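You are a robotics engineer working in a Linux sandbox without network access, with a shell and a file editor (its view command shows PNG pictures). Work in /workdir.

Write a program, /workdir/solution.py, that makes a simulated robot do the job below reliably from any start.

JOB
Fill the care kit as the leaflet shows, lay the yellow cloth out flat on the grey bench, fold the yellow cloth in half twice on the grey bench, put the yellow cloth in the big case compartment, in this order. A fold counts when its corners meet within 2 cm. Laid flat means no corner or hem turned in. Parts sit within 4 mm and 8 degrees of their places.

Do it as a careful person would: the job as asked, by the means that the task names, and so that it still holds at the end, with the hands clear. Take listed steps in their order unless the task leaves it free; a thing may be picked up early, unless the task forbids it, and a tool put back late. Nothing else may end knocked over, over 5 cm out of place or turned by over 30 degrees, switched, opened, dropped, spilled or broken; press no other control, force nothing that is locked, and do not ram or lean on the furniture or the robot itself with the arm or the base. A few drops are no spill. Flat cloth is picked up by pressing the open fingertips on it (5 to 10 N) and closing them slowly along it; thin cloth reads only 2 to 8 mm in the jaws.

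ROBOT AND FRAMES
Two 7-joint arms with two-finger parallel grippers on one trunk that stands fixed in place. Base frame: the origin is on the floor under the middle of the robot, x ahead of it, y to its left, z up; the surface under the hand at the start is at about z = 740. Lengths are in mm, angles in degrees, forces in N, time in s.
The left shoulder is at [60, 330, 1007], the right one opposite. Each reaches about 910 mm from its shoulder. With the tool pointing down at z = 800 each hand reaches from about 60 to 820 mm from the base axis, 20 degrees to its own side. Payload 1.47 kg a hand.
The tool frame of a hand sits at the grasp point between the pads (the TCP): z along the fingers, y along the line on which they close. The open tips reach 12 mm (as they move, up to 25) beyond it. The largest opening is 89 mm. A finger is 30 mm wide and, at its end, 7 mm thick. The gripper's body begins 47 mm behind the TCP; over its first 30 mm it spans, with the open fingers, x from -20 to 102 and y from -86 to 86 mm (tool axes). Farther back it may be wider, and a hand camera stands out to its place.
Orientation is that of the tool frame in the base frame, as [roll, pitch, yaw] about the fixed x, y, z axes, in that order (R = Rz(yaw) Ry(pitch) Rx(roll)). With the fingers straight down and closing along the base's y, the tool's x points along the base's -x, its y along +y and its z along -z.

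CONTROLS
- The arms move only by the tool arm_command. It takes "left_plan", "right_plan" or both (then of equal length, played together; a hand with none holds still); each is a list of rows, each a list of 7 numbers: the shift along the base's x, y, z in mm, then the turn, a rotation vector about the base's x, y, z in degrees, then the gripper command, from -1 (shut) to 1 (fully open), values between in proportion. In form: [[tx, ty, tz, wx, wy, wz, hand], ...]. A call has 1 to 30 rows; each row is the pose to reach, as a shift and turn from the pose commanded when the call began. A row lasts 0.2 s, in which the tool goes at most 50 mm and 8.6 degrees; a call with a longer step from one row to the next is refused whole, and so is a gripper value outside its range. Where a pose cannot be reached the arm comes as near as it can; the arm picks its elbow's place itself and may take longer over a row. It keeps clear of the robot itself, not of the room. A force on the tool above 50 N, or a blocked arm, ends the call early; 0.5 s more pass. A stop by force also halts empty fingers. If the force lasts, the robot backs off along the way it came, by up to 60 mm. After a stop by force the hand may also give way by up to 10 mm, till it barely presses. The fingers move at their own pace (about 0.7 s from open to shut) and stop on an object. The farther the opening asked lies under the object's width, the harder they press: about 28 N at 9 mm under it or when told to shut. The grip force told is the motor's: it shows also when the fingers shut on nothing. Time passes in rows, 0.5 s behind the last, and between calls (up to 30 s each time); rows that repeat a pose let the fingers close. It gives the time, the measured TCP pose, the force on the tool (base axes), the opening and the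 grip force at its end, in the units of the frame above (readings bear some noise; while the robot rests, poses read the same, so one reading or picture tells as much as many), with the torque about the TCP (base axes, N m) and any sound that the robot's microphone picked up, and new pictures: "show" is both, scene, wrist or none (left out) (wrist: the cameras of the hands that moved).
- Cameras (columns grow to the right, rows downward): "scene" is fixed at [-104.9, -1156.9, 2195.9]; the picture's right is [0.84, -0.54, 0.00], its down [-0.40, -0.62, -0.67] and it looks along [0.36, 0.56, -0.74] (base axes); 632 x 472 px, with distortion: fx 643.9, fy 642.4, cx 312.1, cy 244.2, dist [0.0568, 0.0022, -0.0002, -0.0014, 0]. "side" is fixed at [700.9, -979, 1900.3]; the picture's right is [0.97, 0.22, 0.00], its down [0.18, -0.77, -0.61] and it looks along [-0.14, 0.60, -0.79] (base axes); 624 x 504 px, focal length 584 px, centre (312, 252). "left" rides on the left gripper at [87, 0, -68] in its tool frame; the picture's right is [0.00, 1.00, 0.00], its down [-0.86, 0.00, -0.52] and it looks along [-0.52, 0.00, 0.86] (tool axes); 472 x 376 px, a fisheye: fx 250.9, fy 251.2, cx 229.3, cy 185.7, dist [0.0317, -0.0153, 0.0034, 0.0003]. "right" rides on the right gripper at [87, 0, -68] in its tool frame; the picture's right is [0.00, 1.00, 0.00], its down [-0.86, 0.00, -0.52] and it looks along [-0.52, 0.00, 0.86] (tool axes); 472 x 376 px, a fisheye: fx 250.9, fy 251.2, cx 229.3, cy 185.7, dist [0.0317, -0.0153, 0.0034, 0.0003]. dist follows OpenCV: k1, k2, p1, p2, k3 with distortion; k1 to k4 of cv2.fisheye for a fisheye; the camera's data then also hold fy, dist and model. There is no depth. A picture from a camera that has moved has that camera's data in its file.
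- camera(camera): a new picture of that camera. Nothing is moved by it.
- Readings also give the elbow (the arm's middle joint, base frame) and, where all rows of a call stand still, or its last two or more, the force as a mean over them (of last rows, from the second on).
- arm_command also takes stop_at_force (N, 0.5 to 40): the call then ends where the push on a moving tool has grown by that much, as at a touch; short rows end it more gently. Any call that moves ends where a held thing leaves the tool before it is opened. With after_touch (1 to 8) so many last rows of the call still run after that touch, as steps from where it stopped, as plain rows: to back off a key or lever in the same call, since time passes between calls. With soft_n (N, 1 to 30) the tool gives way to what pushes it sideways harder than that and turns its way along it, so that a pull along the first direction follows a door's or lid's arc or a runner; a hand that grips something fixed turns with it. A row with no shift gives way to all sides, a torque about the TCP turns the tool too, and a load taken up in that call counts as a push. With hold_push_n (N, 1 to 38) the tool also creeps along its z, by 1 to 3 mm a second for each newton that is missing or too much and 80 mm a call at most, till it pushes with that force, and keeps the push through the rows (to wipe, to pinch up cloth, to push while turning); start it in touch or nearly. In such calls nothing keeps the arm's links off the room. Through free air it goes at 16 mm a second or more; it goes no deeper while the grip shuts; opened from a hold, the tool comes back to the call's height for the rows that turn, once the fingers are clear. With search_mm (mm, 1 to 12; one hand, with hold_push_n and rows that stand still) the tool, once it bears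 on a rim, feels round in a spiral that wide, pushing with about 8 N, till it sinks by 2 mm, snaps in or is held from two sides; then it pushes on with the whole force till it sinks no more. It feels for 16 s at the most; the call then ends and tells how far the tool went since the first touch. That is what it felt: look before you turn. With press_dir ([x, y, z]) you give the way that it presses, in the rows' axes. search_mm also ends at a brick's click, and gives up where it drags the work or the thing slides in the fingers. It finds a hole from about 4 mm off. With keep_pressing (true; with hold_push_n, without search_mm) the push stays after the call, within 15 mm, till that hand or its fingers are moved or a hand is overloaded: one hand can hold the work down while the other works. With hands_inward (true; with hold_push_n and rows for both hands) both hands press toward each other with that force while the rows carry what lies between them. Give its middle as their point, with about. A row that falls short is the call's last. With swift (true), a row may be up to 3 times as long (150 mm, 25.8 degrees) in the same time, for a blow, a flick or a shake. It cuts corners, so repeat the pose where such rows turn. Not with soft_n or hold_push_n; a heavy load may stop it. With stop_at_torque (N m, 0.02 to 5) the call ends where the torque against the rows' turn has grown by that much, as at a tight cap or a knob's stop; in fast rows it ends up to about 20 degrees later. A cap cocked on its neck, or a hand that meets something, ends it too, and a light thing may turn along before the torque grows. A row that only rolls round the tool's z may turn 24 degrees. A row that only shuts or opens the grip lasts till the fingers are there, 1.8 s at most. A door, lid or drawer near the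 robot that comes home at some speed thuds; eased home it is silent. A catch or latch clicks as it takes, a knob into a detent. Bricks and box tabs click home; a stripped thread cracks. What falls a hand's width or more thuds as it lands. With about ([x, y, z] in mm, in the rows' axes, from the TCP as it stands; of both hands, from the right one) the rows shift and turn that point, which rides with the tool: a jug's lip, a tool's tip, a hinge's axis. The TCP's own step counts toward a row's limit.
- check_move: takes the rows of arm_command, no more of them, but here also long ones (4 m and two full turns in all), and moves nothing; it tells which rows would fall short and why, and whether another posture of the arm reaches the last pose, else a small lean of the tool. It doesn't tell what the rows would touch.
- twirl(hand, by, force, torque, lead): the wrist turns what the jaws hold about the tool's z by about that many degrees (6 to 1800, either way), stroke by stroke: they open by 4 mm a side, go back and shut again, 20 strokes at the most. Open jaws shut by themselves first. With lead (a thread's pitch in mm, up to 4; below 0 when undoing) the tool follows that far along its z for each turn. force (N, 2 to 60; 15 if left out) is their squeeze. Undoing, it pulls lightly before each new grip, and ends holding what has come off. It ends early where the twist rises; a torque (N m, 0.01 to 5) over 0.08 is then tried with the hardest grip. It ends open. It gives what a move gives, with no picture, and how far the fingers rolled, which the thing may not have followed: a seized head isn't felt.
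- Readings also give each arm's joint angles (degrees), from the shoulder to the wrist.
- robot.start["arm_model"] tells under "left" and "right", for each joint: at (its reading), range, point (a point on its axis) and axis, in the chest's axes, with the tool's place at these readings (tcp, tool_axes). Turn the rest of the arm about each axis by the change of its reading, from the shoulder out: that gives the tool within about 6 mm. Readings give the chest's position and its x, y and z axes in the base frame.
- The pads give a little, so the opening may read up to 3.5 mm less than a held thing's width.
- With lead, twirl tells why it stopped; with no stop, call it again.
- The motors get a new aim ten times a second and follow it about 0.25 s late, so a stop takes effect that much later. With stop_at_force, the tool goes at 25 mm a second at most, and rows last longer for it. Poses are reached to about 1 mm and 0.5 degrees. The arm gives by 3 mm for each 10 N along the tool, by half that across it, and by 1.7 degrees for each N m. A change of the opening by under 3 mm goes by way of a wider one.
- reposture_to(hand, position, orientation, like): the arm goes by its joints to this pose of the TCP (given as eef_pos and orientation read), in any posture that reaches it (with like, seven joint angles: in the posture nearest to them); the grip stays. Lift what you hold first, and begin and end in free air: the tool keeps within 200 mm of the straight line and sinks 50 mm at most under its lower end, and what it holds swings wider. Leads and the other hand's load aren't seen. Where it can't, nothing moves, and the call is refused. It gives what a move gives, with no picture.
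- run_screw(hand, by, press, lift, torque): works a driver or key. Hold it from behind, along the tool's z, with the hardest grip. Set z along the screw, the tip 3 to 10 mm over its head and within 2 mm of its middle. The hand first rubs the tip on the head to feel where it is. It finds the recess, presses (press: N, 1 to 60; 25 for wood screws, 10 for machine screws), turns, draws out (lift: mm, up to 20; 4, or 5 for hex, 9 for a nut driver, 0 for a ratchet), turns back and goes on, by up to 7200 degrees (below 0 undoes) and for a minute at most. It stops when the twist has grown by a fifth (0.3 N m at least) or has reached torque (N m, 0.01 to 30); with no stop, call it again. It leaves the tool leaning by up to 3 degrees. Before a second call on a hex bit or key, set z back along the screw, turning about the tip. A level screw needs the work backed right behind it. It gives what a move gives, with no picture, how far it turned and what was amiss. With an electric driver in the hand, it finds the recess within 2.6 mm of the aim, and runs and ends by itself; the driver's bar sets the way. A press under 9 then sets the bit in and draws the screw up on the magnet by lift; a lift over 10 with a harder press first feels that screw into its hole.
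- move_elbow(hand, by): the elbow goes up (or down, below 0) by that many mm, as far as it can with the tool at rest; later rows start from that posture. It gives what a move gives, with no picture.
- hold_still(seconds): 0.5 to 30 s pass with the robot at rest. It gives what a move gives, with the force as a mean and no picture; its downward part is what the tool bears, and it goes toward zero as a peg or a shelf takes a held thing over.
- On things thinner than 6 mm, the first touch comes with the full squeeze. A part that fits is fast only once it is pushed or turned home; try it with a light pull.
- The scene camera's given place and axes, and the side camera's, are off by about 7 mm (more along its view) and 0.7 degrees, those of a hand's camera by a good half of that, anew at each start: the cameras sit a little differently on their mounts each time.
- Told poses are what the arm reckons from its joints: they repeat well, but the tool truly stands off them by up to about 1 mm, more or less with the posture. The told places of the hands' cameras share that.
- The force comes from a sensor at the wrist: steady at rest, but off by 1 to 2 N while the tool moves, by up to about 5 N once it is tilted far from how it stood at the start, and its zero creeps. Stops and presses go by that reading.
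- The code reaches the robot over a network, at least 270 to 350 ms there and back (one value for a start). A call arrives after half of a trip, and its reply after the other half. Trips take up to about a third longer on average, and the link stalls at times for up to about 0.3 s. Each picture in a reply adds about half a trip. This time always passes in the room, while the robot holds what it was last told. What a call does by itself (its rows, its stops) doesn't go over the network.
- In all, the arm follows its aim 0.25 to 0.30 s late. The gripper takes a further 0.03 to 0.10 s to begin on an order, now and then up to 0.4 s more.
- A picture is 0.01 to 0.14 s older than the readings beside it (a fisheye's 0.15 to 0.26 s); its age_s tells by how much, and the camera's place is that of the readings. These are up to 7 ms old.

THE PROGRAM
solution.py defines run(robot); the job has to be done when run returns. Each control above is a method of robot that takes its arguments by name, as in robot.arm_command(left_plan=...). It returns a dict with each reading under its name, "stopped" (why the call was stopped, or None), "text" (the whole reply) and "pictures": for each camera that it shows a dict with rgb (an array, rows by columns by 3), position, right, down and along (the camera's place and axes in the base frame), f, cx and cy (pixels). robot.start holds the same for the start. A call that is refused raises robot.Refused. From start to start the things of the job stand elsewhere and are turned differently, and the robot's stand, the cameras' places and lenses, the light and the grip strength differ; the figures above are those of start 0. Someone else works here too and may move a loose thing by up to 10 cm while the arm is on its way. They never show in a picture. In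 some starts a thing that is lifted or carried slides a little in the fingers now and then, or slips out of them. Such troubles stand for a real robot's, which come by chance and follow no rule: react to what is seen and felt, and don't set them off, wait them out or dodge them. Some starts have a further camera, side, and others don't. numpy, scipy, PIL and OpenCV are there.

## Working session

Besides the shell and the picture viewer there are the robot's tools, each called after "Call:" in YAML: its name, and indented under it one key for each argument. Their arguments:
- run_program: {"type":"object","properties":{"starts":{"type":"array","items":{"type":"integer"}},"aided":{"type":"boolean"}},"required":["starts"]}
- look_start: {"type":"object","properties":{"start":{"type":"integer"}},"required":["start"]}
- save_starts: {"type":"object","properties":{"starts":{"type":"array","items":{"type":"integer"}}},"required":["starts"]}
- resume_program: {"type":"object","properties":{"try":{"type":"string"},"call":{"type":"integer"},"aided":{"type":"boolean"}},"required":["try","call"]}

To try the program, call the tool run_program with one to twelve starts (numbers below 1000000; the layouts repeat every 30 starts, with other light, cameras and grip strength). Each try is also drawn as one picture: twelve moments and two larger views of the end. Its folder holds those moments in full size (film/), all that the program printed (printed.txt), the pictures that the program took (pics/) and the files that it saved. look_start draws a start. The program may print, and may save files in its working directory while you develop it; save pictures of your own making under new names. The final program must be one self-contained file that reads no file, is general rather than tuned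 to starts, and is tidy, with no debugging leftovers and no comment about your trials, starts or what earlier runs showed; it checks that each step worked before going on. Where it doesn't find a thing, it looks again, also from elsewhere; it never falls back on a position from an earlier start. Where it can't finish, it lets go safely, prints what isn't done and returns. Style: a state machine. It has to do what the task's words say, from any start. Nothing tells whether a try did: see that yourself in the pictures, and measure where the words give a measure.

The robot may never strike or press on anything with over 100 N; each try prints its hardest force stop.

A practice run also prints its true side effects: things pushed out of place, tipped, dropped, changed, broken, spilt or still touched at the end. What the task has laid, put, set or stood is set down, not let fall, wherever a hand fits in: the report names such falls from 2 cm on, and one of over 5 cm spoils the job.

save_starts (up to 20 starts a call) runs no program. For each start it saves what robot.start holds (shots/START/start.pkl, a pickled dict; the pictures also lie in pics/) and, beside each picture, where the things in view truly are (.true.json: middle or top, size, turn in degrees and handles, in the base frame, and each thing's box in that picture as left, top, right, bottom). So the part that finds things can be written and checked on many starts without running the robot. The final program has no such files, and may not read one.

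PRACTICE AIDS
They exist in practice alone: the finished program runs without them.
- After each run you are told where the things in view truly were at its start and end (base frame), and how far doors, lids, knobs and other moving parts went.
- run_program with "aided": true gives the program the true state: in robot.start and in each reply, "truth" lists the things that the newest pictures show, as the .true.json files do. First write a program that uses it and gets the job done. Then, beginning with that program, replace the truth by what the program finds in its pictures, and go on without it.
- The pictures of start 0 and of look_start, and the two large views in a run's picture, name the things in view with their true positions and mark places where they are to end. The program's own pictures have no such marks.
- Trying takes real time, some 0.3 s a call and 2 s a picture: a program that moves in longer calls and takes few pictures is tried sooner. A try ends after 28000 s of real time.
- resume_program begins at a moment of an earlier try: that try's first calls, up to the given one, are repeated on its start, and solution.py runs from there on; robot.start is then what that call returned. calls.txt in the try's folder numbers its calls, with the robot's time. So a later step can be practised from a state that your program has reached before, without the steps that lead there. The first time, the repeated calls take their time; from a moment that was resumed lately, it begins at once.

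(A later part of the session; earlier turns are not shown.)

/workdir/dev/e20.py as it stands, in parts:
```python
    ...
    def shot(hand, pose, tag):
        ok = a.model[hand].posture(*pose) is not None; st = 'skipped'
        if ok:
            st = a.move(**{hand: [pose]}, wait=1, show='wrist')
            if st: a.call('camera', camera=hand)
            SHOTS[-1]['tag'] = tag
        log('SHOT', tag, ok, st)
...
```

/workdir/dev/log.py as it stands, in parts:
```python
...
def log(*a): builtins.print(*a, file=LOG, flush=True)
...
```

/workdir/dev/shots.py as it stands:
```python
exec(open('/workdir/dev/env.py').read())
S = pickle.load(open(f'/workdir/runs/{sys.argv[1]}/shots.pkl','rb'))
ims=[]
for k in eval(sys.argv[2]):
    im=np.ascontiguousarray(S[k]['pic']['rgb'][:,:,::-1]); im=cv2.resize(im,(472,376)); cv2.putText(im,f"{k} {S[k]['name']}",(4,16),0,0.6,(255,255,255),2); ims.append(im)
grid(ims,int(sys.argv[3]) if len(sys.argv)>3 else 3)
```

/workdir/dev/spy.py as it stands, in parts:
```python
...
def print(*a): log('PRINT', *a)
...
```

```bash
cd /workdir; grep -n "hand_over" -A32 runs/048_start53/log.txt | grep "#" | cut -c1-210 | sed -n 1,30p; cat src/d_things.py | sed -n 1,175p; python3 - <<'E'
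import re
L=open('runs/048_start53/log.txt').read()
i=L.index('PRINT hand_over'); print(re.findall(r'shot(\d+)',L[i:])[:9])
E
```

```text
156-  #88 [191.9 r4] arm_com   R [686.7, -266.4, 879.3] y107 j7 62 w47.6 F[-0.1, -0.1, 0.1] 
157-  #89 [None r3] camera right shot30 
159-  #90 [194.3 r2] arm_com   R [686.3, -267.5, 799.5] y107 j7 59 w47.6 F[0.1, 0.0, 0.5] 
160-  #91 [196.4 r2] arm_com   R [684.8, -266.0, 775.5] y107 j7 59 w47.6 F[-0.1, -0.1, 0.1] 
161-  #92 [198.4 r2] arm_com   R [685.2, -266.3, 775.2] y107 j7 58 w33.2 F[-0.1, -0.2, 0.0] 
162-  #93 [200.1 r2] arm_com   R [685.1, -267.0, 807.9] y107 j7 60 w33.2 F[-0.1, -0.1, -0.4] 
164-  #94 [204.8 r8] arm_com   R [400.6, -14.7, 945.4] y180 j7 -15 w33.2 F[0.2, 0.0, 0.2] 
165-  #95 [None r3] camera right shot31 
174-  #96 [210.6 r7] arm_com   L [459.7, 93.2, 1021.7] y-179 j7 -11 w44.8 F[0.5, -0.1, 0.3] 
175-  #97 [212.5 r3] arm_com   L [458.5, 34.9, 963.5] y-180 j7 -16 w44.8 F[0.1, 0.1, 0.1] 
176-  #98 [214.7 r3] arm_com   L [457.6, 15.7, 944.5] y-180 j7 -17 w44.8 F[0.2, 0.2, 0.6] 
177-  #99 [216.2 r2] arm_com   L [457.6, 15.8, 945.0] y-180 j7 -17 w30.0 F[0.8, -0.8, 1.9] 
178-  #100 [217.7 r3] arm_com   R [400.6, -14.2, 945.0] y180 j7 -15 w47.2 F[0.1, 0.1, 0.6] 
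179-  #101 [219.6 r3] arm_com   R [400.2, -85.4, 1015.6] y180 j7 -3 w47.2 F[0.4, 0.3, 0.9] 
180-  #102 [224.7 r7] arm_com   R [400.2, -399.3, 1050.6] y90 j7 84 w47.2 F[-0.1, -0.1, 0.1] 
181-  #103 [227.8 r4] arm_com   L [452.2, 35.2, 827.6] y-141 j7 64 w0.0 F[-0.6, -1.1, -0.6] stopped in row 12 (left hand): the held thing left the tool; the commanded 
185-  #104 [229.5 r2] arm_com   L [453.5, 36.4, 829.1] y-141 j7 64 w46.8 F[0.0, 0.2, 0.0] 
186-  #105 [231.2 r2] arm_com   L [453.9, 44.1, 893.4] y-141 j7 66 w46.8 F[0.2, -0.1, -0.1] 
187-  #106 [232.4 r1] arm_com   L [453.6, 44.4, 959.9] y-141 j7 68 w46.8 F[0.3, 0.2, -0.5] 
188-  #107 [234.5 r2] repostu   L [399.3, 330.1, 1049.8] y-90 j7 90 w46.8 F[0.4, 0.2, -0.2] 
190-  #108 [236.6 r2] arm_com   R [470.0, -372.7, 1076.6] y90 j7 93 w47.2 F[-0.3, -0.2, 0.2] 
191-  #109 [None r2] camera right shot32 
192-  #110 [240.0 r3] arm_com   R [393.8, -327.6, 895.4] y89 j7 100 w47.2 F[-0.1, -0.2, 0.1] 
193-  #111 [None r2] camera right shot33 
194-  #112 [244.8 r4] arm_com   R [373.1, -348.8, 894.6] y179 j7 11 w47.2 F[-0.1, -0.1, 0.1] 
195-  #113 [None r2] camera right shot34 
196-  #114 [249.6 r4] arm_com   R [393.8, -370.2, 895.5] y-91 j7 -79 w47.2 F[-0.1, -0.1, 0.2] 
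197-  #115 [None r2] camera right shot35 
200-  #116 [254.2 r4] arm_com   R [581.7, -109.7, 980.1] y-70 j7 -100 w88.8 F[-0.1, -0.1, 0.2] 
201-  #117 [None r2] camera right shot36 


# -------------------------------------------------------------------- things

class Part:
    """A part of the kit: a profile turned about its z axis and drawn out along x by stretch to each side.
    The profile runs from the middle of the bottom to the middle of the top as (radius, z, colour up to there)."""

    def __init__(self, name, pocket, marks, profile, stretch=0.0):
        self.name, self.pocket, self.marks, self.stretch = name, vec(pocket), marks, stretch
        self.profile = np.array([point[:2] for point in profile], float)
        self.colours = np.array([point[2] for point in profile[1:]])
        self.alike_when_flipped = len(set(self.colours)) == 1
        self.radius, self.half_height = self.profile.max(0)
        self.slopes = unit(np.diff(self.profile, axis=0) @ [[0, -1], [1, 0]])
        self.skin = self.skin_patches(self.radius / 3.5 + stretch / 20)
        self.shell = self.skin_patches(1.5)[0]
        self.rims = np.vstack([self.around(radius, z, 6.0)[0] for radius, z in self.profile[1:-1]])

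    def around(self, radius, z, spacing):
        """Points round the part at one height, with their level outward directions."""
        count = max(int(2 * np.pi * radius / spacing), 4)
        outward = np.c_[toward((np.arange(count) + 0.5) * 360 / count).T, np.zeros(count)]
        middles = np.sign(outward[:, :1]) * [self.stretch, 0, 0]
        along = np.arange(spacing / 2 - self.stretch, self.stretch, spacing)[:, None] * [1, 0, 0]
        outward = np.vstack([outward, 0 * along + [0, 1, 0], 0 * along - [0, 1, 0]])
        return np.vstack([middles, along, along]) + outward * radius + UP * z, outward

    def skin_patches(self, spacing):
        """Places, normals times area, and colours of small patches that cover the part."""
        places, normals, colours = [], [], []
        for first, last, slope, colour in zip(self.profile, self.profile[1:], self.slopes, self.colours):
            count = int(np.ceil(norm(last - first) / spacing))
            for radius, z in first + np.outer(np.arange(count) + 0.5, last - first) / count:
                points, outward = self.around(radius, z, spacing)
                area = norm(last - first) / count * (2 * np.pi * radius + 4 * self.stretch) / len(points)
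                places.append(points)
                normals.append((outward * slope[0] + UP * slope[1]) * area)
                colours += [colour] * len(points)
        return np.vstack(places), np.vstack(normals), np.array(colours)

    def distance(self, points):
        """Roughly how far points, in the part's own axes, lie outside it."""
        out = np.hypot(np.maximum(abs(points[..., 0]) - self.stretch, 0), points[..., 1])
        radius, z = self.profile[1:-1].T
        return outside_by(np.stack([out - np.interp(points[..., 2], z, radius), abs(points[..., 2]) - self.half_height], -1))

    def contours(self, eye):
        """Points and directions of the lines that show from an eye (own axes): outlines and changes of colour."""
        points, tangents = [], []
        for k in range(1, len(self.profile) - 1):
            ring, outward = self.around(*self.profile[k], 3.0)
            lower, upper = (np.sum((outward * s[0] + UP * s[1]) * (eye - ring), -1) > 0 for s in self.slopes[k - 1:k + 1])
            shows = (lower != upper) | (lower & (self.colours[k - 1] != self.colours[k]))
            points.append(ring[shows])
            tangents.append(np.cross(UP, outward[shows]))
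        for first, last, slope in zip(self.profile, self.profile[1:], self.slopes):
            for radius, z in np.linspace(first, last, int(norm(last - first) / 3) + 2)[1:-1] if slope[0] > 0.5 else []:
                for side in (-1, 1):
                    middle = vec(np.sign(-side * eye[1]) * self.stretch, 0, z)
                    cosine = (radius - slope[1] / slope[0] * (eye[2] - z)) / norm(eye[:2] - middle[:2])
                    if abs(cosine) < 1:
                        outward = vec(toward(bearing(eye - middle) + side * np.degrees(np.arccos(cosine))), 0)
                        points.append([middle + outward * radius])
                        tangents.append([UP * slope[0] - outward * slope[1]])
        points, tangents = np.vstack(points), np.vstack(tangents)
        sight = points[:, None] + unit(eye - points)[:, None] * np.arange(1, 70, 2)[:, None]
        free = self.distance(sight).min(1) > -0.25
        return points[free], tangents[free], np.zeros(free.sum())

    def seek(self, views, points, ground):
        """The pose near one of the points that best explains the views, and how far to trust it (0 to 1)."""
        patches, _, colours = self.skin
        stances = np.array([turn([0, 0, yaw]) @ turn([roll, 0, 0]) for yaw in range(0, 360, 20) for roll in (0, 0, 25, 55, 90, 90, 180)])
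        scatter = np.random.default_rng(1).normal(size=(len(stances), 3)) * 4
        leads = []
        for mark in self.marks:
            middle = patches[colours == mark].mean(0)
            for spot in colour_spots(views, mark, points, 6):
                seeing = [view for view in views if sample(view.clear, view.project(spot)) > 0]
                places = spot - stances @ middle + scatter
                if len(seeing) > 1:
                    leads.append((self.rest_and_rate(places, stances, seeing, ground).max(), places, middle, seeing))
        best = (None, 0.0)
        for _, places, middle, seeing in sorted(leads, key=lambda lead: -lead[0])[:3]:
            rough = evolve(lambda *poses: self.rest_and_rate(*poses, seeing, ground), places, stances, 5, 14)
            for start, bonus in [(rough, 1.0)] + [(level, 1.05) for level in self.levelled(rough, middle, ground)]:
                pose, share = fit_to_edges(self, start, seeing, near(start, 3, 6))
                best = max(best, (pose, bonus * self.trust(pose, seeing, share)), key=lambda found: found[1])
            if best[1] > 0.55:
                break
        return best

    def trust(self, pose, views, share):
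        """The share of contours found, lessened where too little of the part shows in its colours."""
        places, normals, colours = self.skin
        matched, in_sight = 0.0, 1.0
        for view, colour in product(views, set(colours)):
            points = pose(places[colours == colour])
            area = np.sum(normals[colours == colour] @ pose.axes.T * unit(view.pose().place - points), 1).clip(0)
            area *= COLOURS[colour][3] * sample(view.clear, view.project(points))
            matched += area @ (sample(view.evidence(colour), view.project(points)) > 0)
            in_sight += area.sum()
        return share * min(matched / in_sight / 0.25, 1)

    def rest_and_rate(self, places, axes, views, ground):
        """Lowers or raises the places till the part rests on the ground, and rates its colours there."""
        places[:, 2] -= self.height_over(ground, places, axes)
        return colour_match(self, places, axes, views)

    def height_over(self, ground, places, axes):
        points = self.rims @ axes.transpose(0, 2, 1) + places[:, None]
        return ground.clearance(points).min(1)

    def levelled(self, pose, kept, ground):
        """Poses near this one in which the part stands or lies level, with its own point kept staying in place."""
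        axis = pose.axes[:, 2]
        for level in (UP * np.sign(axis[2]), unit(axis * [1, 1, 0])):
            if angle_between(axis, level) < 65:
                axes = swing(axis, level) @ pose.axes
                place = pose(kept) - axes @ kept
                yield Pose(place - UP * self.height_over(ground, place[None], axes[None]), axes)

    def settled(self, pose, ground):
        """The pose made exactly level, if it nearly is and the ground under it lets it be so."""
        if self.alike_when_flipped and self.tilt(pose) > 90:
            pose = pose @ Pose(axes=turn([180, 0, 0]))
        quarter = min((0, 90, 180), key=lambda tilt: abs(tilt - self.tilt(pose)))
        up = {0: UP, 180: -UP, 90: unit(pose.axes[2] * [1 - bool(self.stretch), 1, 0])}[quarter]
        level = Pose(pose.place, swing(pose.axes @ up, UP) @ pose.axes)
        level = level.raised(-self.height_over(ground, level.place[None], level.axes[None])[0])
        below = level(self.skin[0][self.skin[0] @ up < (self.skin[0] @ up).min() + 1.5])
        borne = np.mean(ground.clearance(below) < 2.5)
        return level if angle_between(pose.axes @ up, UP) < 9 and borne > 0.6 else pose

    def resting_doubt(self, pose):
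        """Doubt for fit_to_edges about a part that was seen at rest before."""
        level = abs(pose.axes[2]).max() > 0.9999 or abs(pose.axes[2, 2]) < 0.001
        return near(pose, [3, 3, 0.2], [0.2, 0.2, 4]) if level else near(pose, [2, 2, 1], 4)

    def squeezed(self, held):
        """Its pose in tool axes once the pads have turned it square to them and pushed it to their middle."""
        across = held.axes[1] * [not self.stretch, 1, bool(self.stretch)]
        across = across * (abs(across) == abs(across).max()) if self.stretch else across
        return Pose(held.place * [1, 0, 1], swing(unit(held.axes @ across), [0, 1, 0]) @ held.axes)

    def tilt(self, pose):
        return angle_between(pose.axes[:, 2], UP)

    def seat(self):
        """Its pose in the case when it is in its pocket."""
        return Pose(vec(self.pocket[:2], Case.POCKET_FLOOR + self.half_height))


def near(known, shift, tilt, axes=np.eye(3)):
    """Doubt for fit_to_edges: a pose lies about that far from the known one, along and about these axes."""
    return lambda pose: vec((pose.place - known.place) @ axes / shift, turn_vector(pose.axes @ known.axes.T) @ axes / tilt)


def outside_by(excess):
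    """The distance from a box-like solid, given by how much each of its bounds is exceeded."""
    return norm(np.maximum(excess, 0)) + np.minimum(excess.max(-1), 0)


# In the leaflet's order: name, pocket (x, y in the case, and radius), colours to look for, profile.
PARTS = [
    Part("wax tin", (-61.4, -126.3, 28.2), ["green", "gold"], [
        (0, -13, "gold"), (25, -13, "gold"), (26, -12, "gold"), (26.9, 11.4, "gold"), (25, 13, "gold"),
        (23.8, 13, "gold"), (0, 13, "green")]),
    Part("round sponge", (8.1, -129.3, 21.8), ["orange"], [
        (0, -15, "orange"), (18.4, -15, "orange"), (20.5, -12.9, "orange"), (20.5, 12.9, "orange"),
        (18.4, 15, "orange"), (0, 15, "orange")]),
    Part("oil bottle", (67.5, -129.4, 15.8), ["brown"], [
        (0, -38, "brown"), (13.3, -38, "brown"), (14.7, -36.5, "brown"), (14.7, -21.5, "brown"), (14.7, 8.3, "label"),
        (14.6, 12.6, "brown"), (7.7, 24, "brown"), (9.4, 24.5, "white"), (9.3, 38, "white"), (0, 38, "white")]),
['32', '33', '34', '35', '36', '37', '38', '39', '40']
```

```bash
cd /workdir; python3 dev/shots.py 048_start53 "[33,36,39]"; sed -n 175,290p src/d_things.py; grep -n "def hand_boxes" -A16 src/c_vision.py
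```

```text
        (14.6, 12.6, "brown"), (7.7, 24, "brown"), (9.4, 24.5, "white"), (9.3, 38, "white"), (0, 38, "white")]),
    Part("saddle brush", (-46.4, -65.8, 15.8), ["handle", "bristle"], [
        (0, -16.5, "bristle"), (12.8, -16.5, "bristle"), (13.6, -0.7, "bristle"), (14.6, -0.2, "handle"),
        (14.6, 14.6, "handle"), (12.8, 16.5, "handle"), (0, 16.5, "handle")], stretch=31.6),
    Part("grease tub", (30.9, -67.9, 18.8), ["blue"], [
        (0, -18, "white"), (16.3, -18, "white"), (17.2, -17, "white"), (17.2, 7.7, "white"), (17.5, 7.9, "blue"),
        (17.4, 18, "blue"), (0, 18, "blue")]),
    Part("paint bottle", (78.5, -71.9, 12.8), ["red"], [
        (0, -25, "black"), (10.4, -25, "black"), (11.7, -23.5, "black"), (11.7, -11.2, "black"), (11.7, 5.6, "label"),
        (11.6, 7.5, "black"), (9.8, 11.3, "black"), (10.2, 11.9, "red"), (10.1, 25, "red"), (0, 25, "red")]),
]


def rectangle(x0, x1, y0, y1, z, spacing):
    return np.array([[x, y, z] for x in np.arange(x0 + spacing / 2, x1, spacing) for y in np.arange(y0 + spacing / 2, y1, spacing)])


class Case:
    """The case; its own frame lies in the middle of its rim, with the foam on the -y side."""
    RIM_Z, FLOOR, POCKET_FLOOR, FOAM_END = BENCH_Z + 42, -25.0, -12.0, -40.0
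    COMPARTMENT = vec(0, 63)

    def __init__(self, filled=()):
        foam, floor = rectangle(-100, 100, -165, -40, 0, 14), rectangle(-100, 100, -40, 165, -12, 14)
        for part in filled:
            foam = foam[part.distance(part.seat().own(foam)) > 2]
        places = np.vstack([foam, floor])
        self.skin = places, 0 * places + UP / len(places), np.array(["foam"] * len(foam) + ["wood"] * len(floor))
        self.open_pockets = []

    def seek(self, views, points, before):
        """The pose near one of the points that best explains the views, turned about as it was before, and its score."""
        best = (None, 0.0)
        for spot in colour_spots(views, "wood", points, 3):
            axes = turn(np.outer(np.linspace(-1, 1, 144), UP) * (30 if before else 180)) @ (before or Pose()).axes
            places = vec(spot[:2], self.RIM_Z) - axes @ [0, 60, 0] + np.random.default_rng(1).normal(size=(len(axes), 3)) * [25, 25, 0]
            pose = evolve(lambda *poses: colour_match(self, *poses, views), places, axes, [25, 25, 0], [0, 0, 12], 12)
            best = max(best, (pose, colour_match(self, pose.place[None], pose.axes[None], views)[0] / len(views)), key=lambda f: f[1])
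            if best[1] > 0.45:
                break
        return best

    def contours(self, eye):
        """The foam's outline and the rims of the open pockets, each running so that the lighter side is on its right."""
        z = self.FLOOR * (eye[1] > self.FOAM_END)
        sides = [((-95, -165, 0), (95, -165, 0)), ((100, -160, 0), (100, -45, 0)),
                 ((70, self.FOAM_END, z), (-70, self.FOAM_END, z)), ((-100, -45, 0), (-100, -160, 0))]
        points = [np.linspace(first, last, 30) for first, last in sides]
        tangents = [np.gradient(line, axis=0) for line in points]
        for part in self.open_pockets:
            ring, outward = part.around(part.pocket[2], 0, 5.0)
            points.append(ring + vec(part.pocket[:2], 0))
            tangents.append(np.cross(UP, outward))
        points = np.vstack(points)
        return points, unit(np.vstack(tangents)), np.ones(len(points))


class Leaflet:
    """The leaflet on its stand; its own frame lies in the middle of its lower edge, x pointing behind it."""
    HALF_WIDTH, DEPTH, HEIGHT = 210.0, 193.0, 265.0
    CORNERS = np.array([[0, -HALF_WIDTH, 0], [0, HALF_WIDTH, 0], [DEPTH, HALF_WIDTH, HEIGHT], [DEPTH, -HALF_WIDTH, HEIGHT]])

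    def __init__(self):
        slope = unit([self.DEPTH, 0, self.HEIGHT])
        along, upward = np.linspace(-200, 200, 30)[:, None] * [0, 1, 0], np.linspace(10, 150, 10)[:, None] * slope
        side = vec(0, self.HALF_WIDTH, 0)
        paper, bench = ([along + slope * off] + [upward + sign * (side - [0, off, 0]) for sign in (1, -1)] for off in (3, -3))
        paper += [rows + slope * 9 for rows in paper[:1]] + [along + slope * up for up in (40, 80, 120, 160)]
        bench += [along - [off, 0, 0] for off in (9, 20)]
        paper, bench = np.vstack(paper), np.vstack(bench)
        places = np.vstack([paper, bench])
        self.skin = places, 0 * places + UP, np.array(["paper"] * len(paper) + ["bench"] * len(bench))

    def seek(self, views, guess):
        scatter = np.random.default_rng(1).uniform(-1, 1, (2, 500, 3))
        pose = evolve(lambda *poses: colour_match(self, *poses, views), guess.place + scatter[0] * [70, 90, 0],
                      turn(scatter[1] * [0, 0, 20]) @ guess.axes, [12, 25, 0], [0, 0, 4], 12)
        return pose, colour_match(self, pose.place[None], pose.axes[None], views)[0] / len(self.skin[0])


class Ground:
    """A map of how high things stand on the bench."""
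    CORNER, CELL = np.array([50.0, -950.0]), 2.0

    def __init__(self, heights=None):
        self.heights = np.full((550, 900), BENCH_Z, np.float32) if heights is None else heights

    def with_block(self, pose, low, high, top):
        """Adds a block over a rectangle of a level frame; top gives its height there from its x."""
        cells = np.moveaxis(np.indices(self.heights.shape), 0, -1) * self.CELL + self.CORNER
        own = (cells - pose.place[:2]) @ pose.axes[:2, :2]
        inside = ((own >= low) & (own <= high)).all(-1)
        return Ground(np.where(inside, np.maximum(pose.place[2] + top(own[..., 0]), self.heights), self.heights).astype(np.float32))

    def with_points(self, points):
        heights = self.heights.copy()
        cells = np.clip(np.round((points[:, :2] - self.CORNER) / self.CELL).astype(int), 0, np.array(heights.shape) - 1)
        np.maximum.at(heights, tuple(cells.T), points[:, 2])
        return Ground(heights)

    def widened(self, by):
        size = 2 * int(by / self.CELL) + 1
        return Ground(cv2.dilate(self.heights, cv2.getStructuringElement(cv2.MORPH_ELLIPSE, (size, size))))

    def clearance(self, points):
        return points[..., 2] - sample(self.heights, ((points[..., :2] - self.CORNER) / self.CELL)[..., ::-1], BENCH_Z)


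def furnished(board, case, leaflet):
    """The ground with the work board, the case and the leaflet on it."""
    ground = Ground().with_block(board, (-185, -185), (185, 185), lambda x: 0)
    ground = ground.with_block(case, (-106, -171), (106, 171), lambda x: np.where(abs(x) > 100, 0, Case.FLOOR))
    for near, far in ((-171, Case.FOAM_END), (165, 171)):
        ground = ground.with_block(case, (-106, near), (106, far), lambda x: 0)
    return ground.with_block(leaflet, (-8, -Leaflet.HALF_WIDTH), (Leaflet.DEPTH, Leaflet.HALF_WIDTH),
                             lambda x: (x + 8) * Leaflet.HEIGHT / Leaflet.DEPTH)
5:def hand_boxes(opening):
6-    """Boxes that enclose a hand, in its tool axes: fingertips, fingers, joints, links, body, motor, camera, wrist."""
7-    tip, half = tip_reach(opening), opening / 2
8-    boxes = [((-15, half, tip - 13), (15, half + 7, tip)), ((-15, half, tip - 42), (15, half + 12, tip - 13)),
9-             ((-16, half, -60), (16, half + 20, tip - 42)), ((-16, half / 2, -75), (16, 58 + 0.32 * opening, tip - 60))]
10-    boxes = [box for (x0, y0, z0), (x1, y1, z1) in boxes for box in (((x0, y0, z0), (x1, y1, z1)), ((x0, -y1, z0), (x1, -y0, z1)))]
11-    return np.array(boxes + [((-25, -53, -155), (30, 53, -47)), ((-57, -35, -120), (-25, 35, -83)),
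12-                             ((30, -16, -100), (105, 16, -50)), ((-40, -40, -300), (40, 40, -155))], float)
13-
14-
15-def surface(boxes, spacing):
16-    """Points all over the faces of some boxes."""
17-    points = []
18-    for low, high in boxes:
19-        grid = np.stack(np.meshgrid(*(np.linspace(a, b, int((b - a) / spacing) + 2) for a, b in zip(low, high))), -1).reshape(-1, 3)
20-        points.append(grid[((grid == low) | (grid == high)).any(1)])
21-    return np.vstack(points)
```

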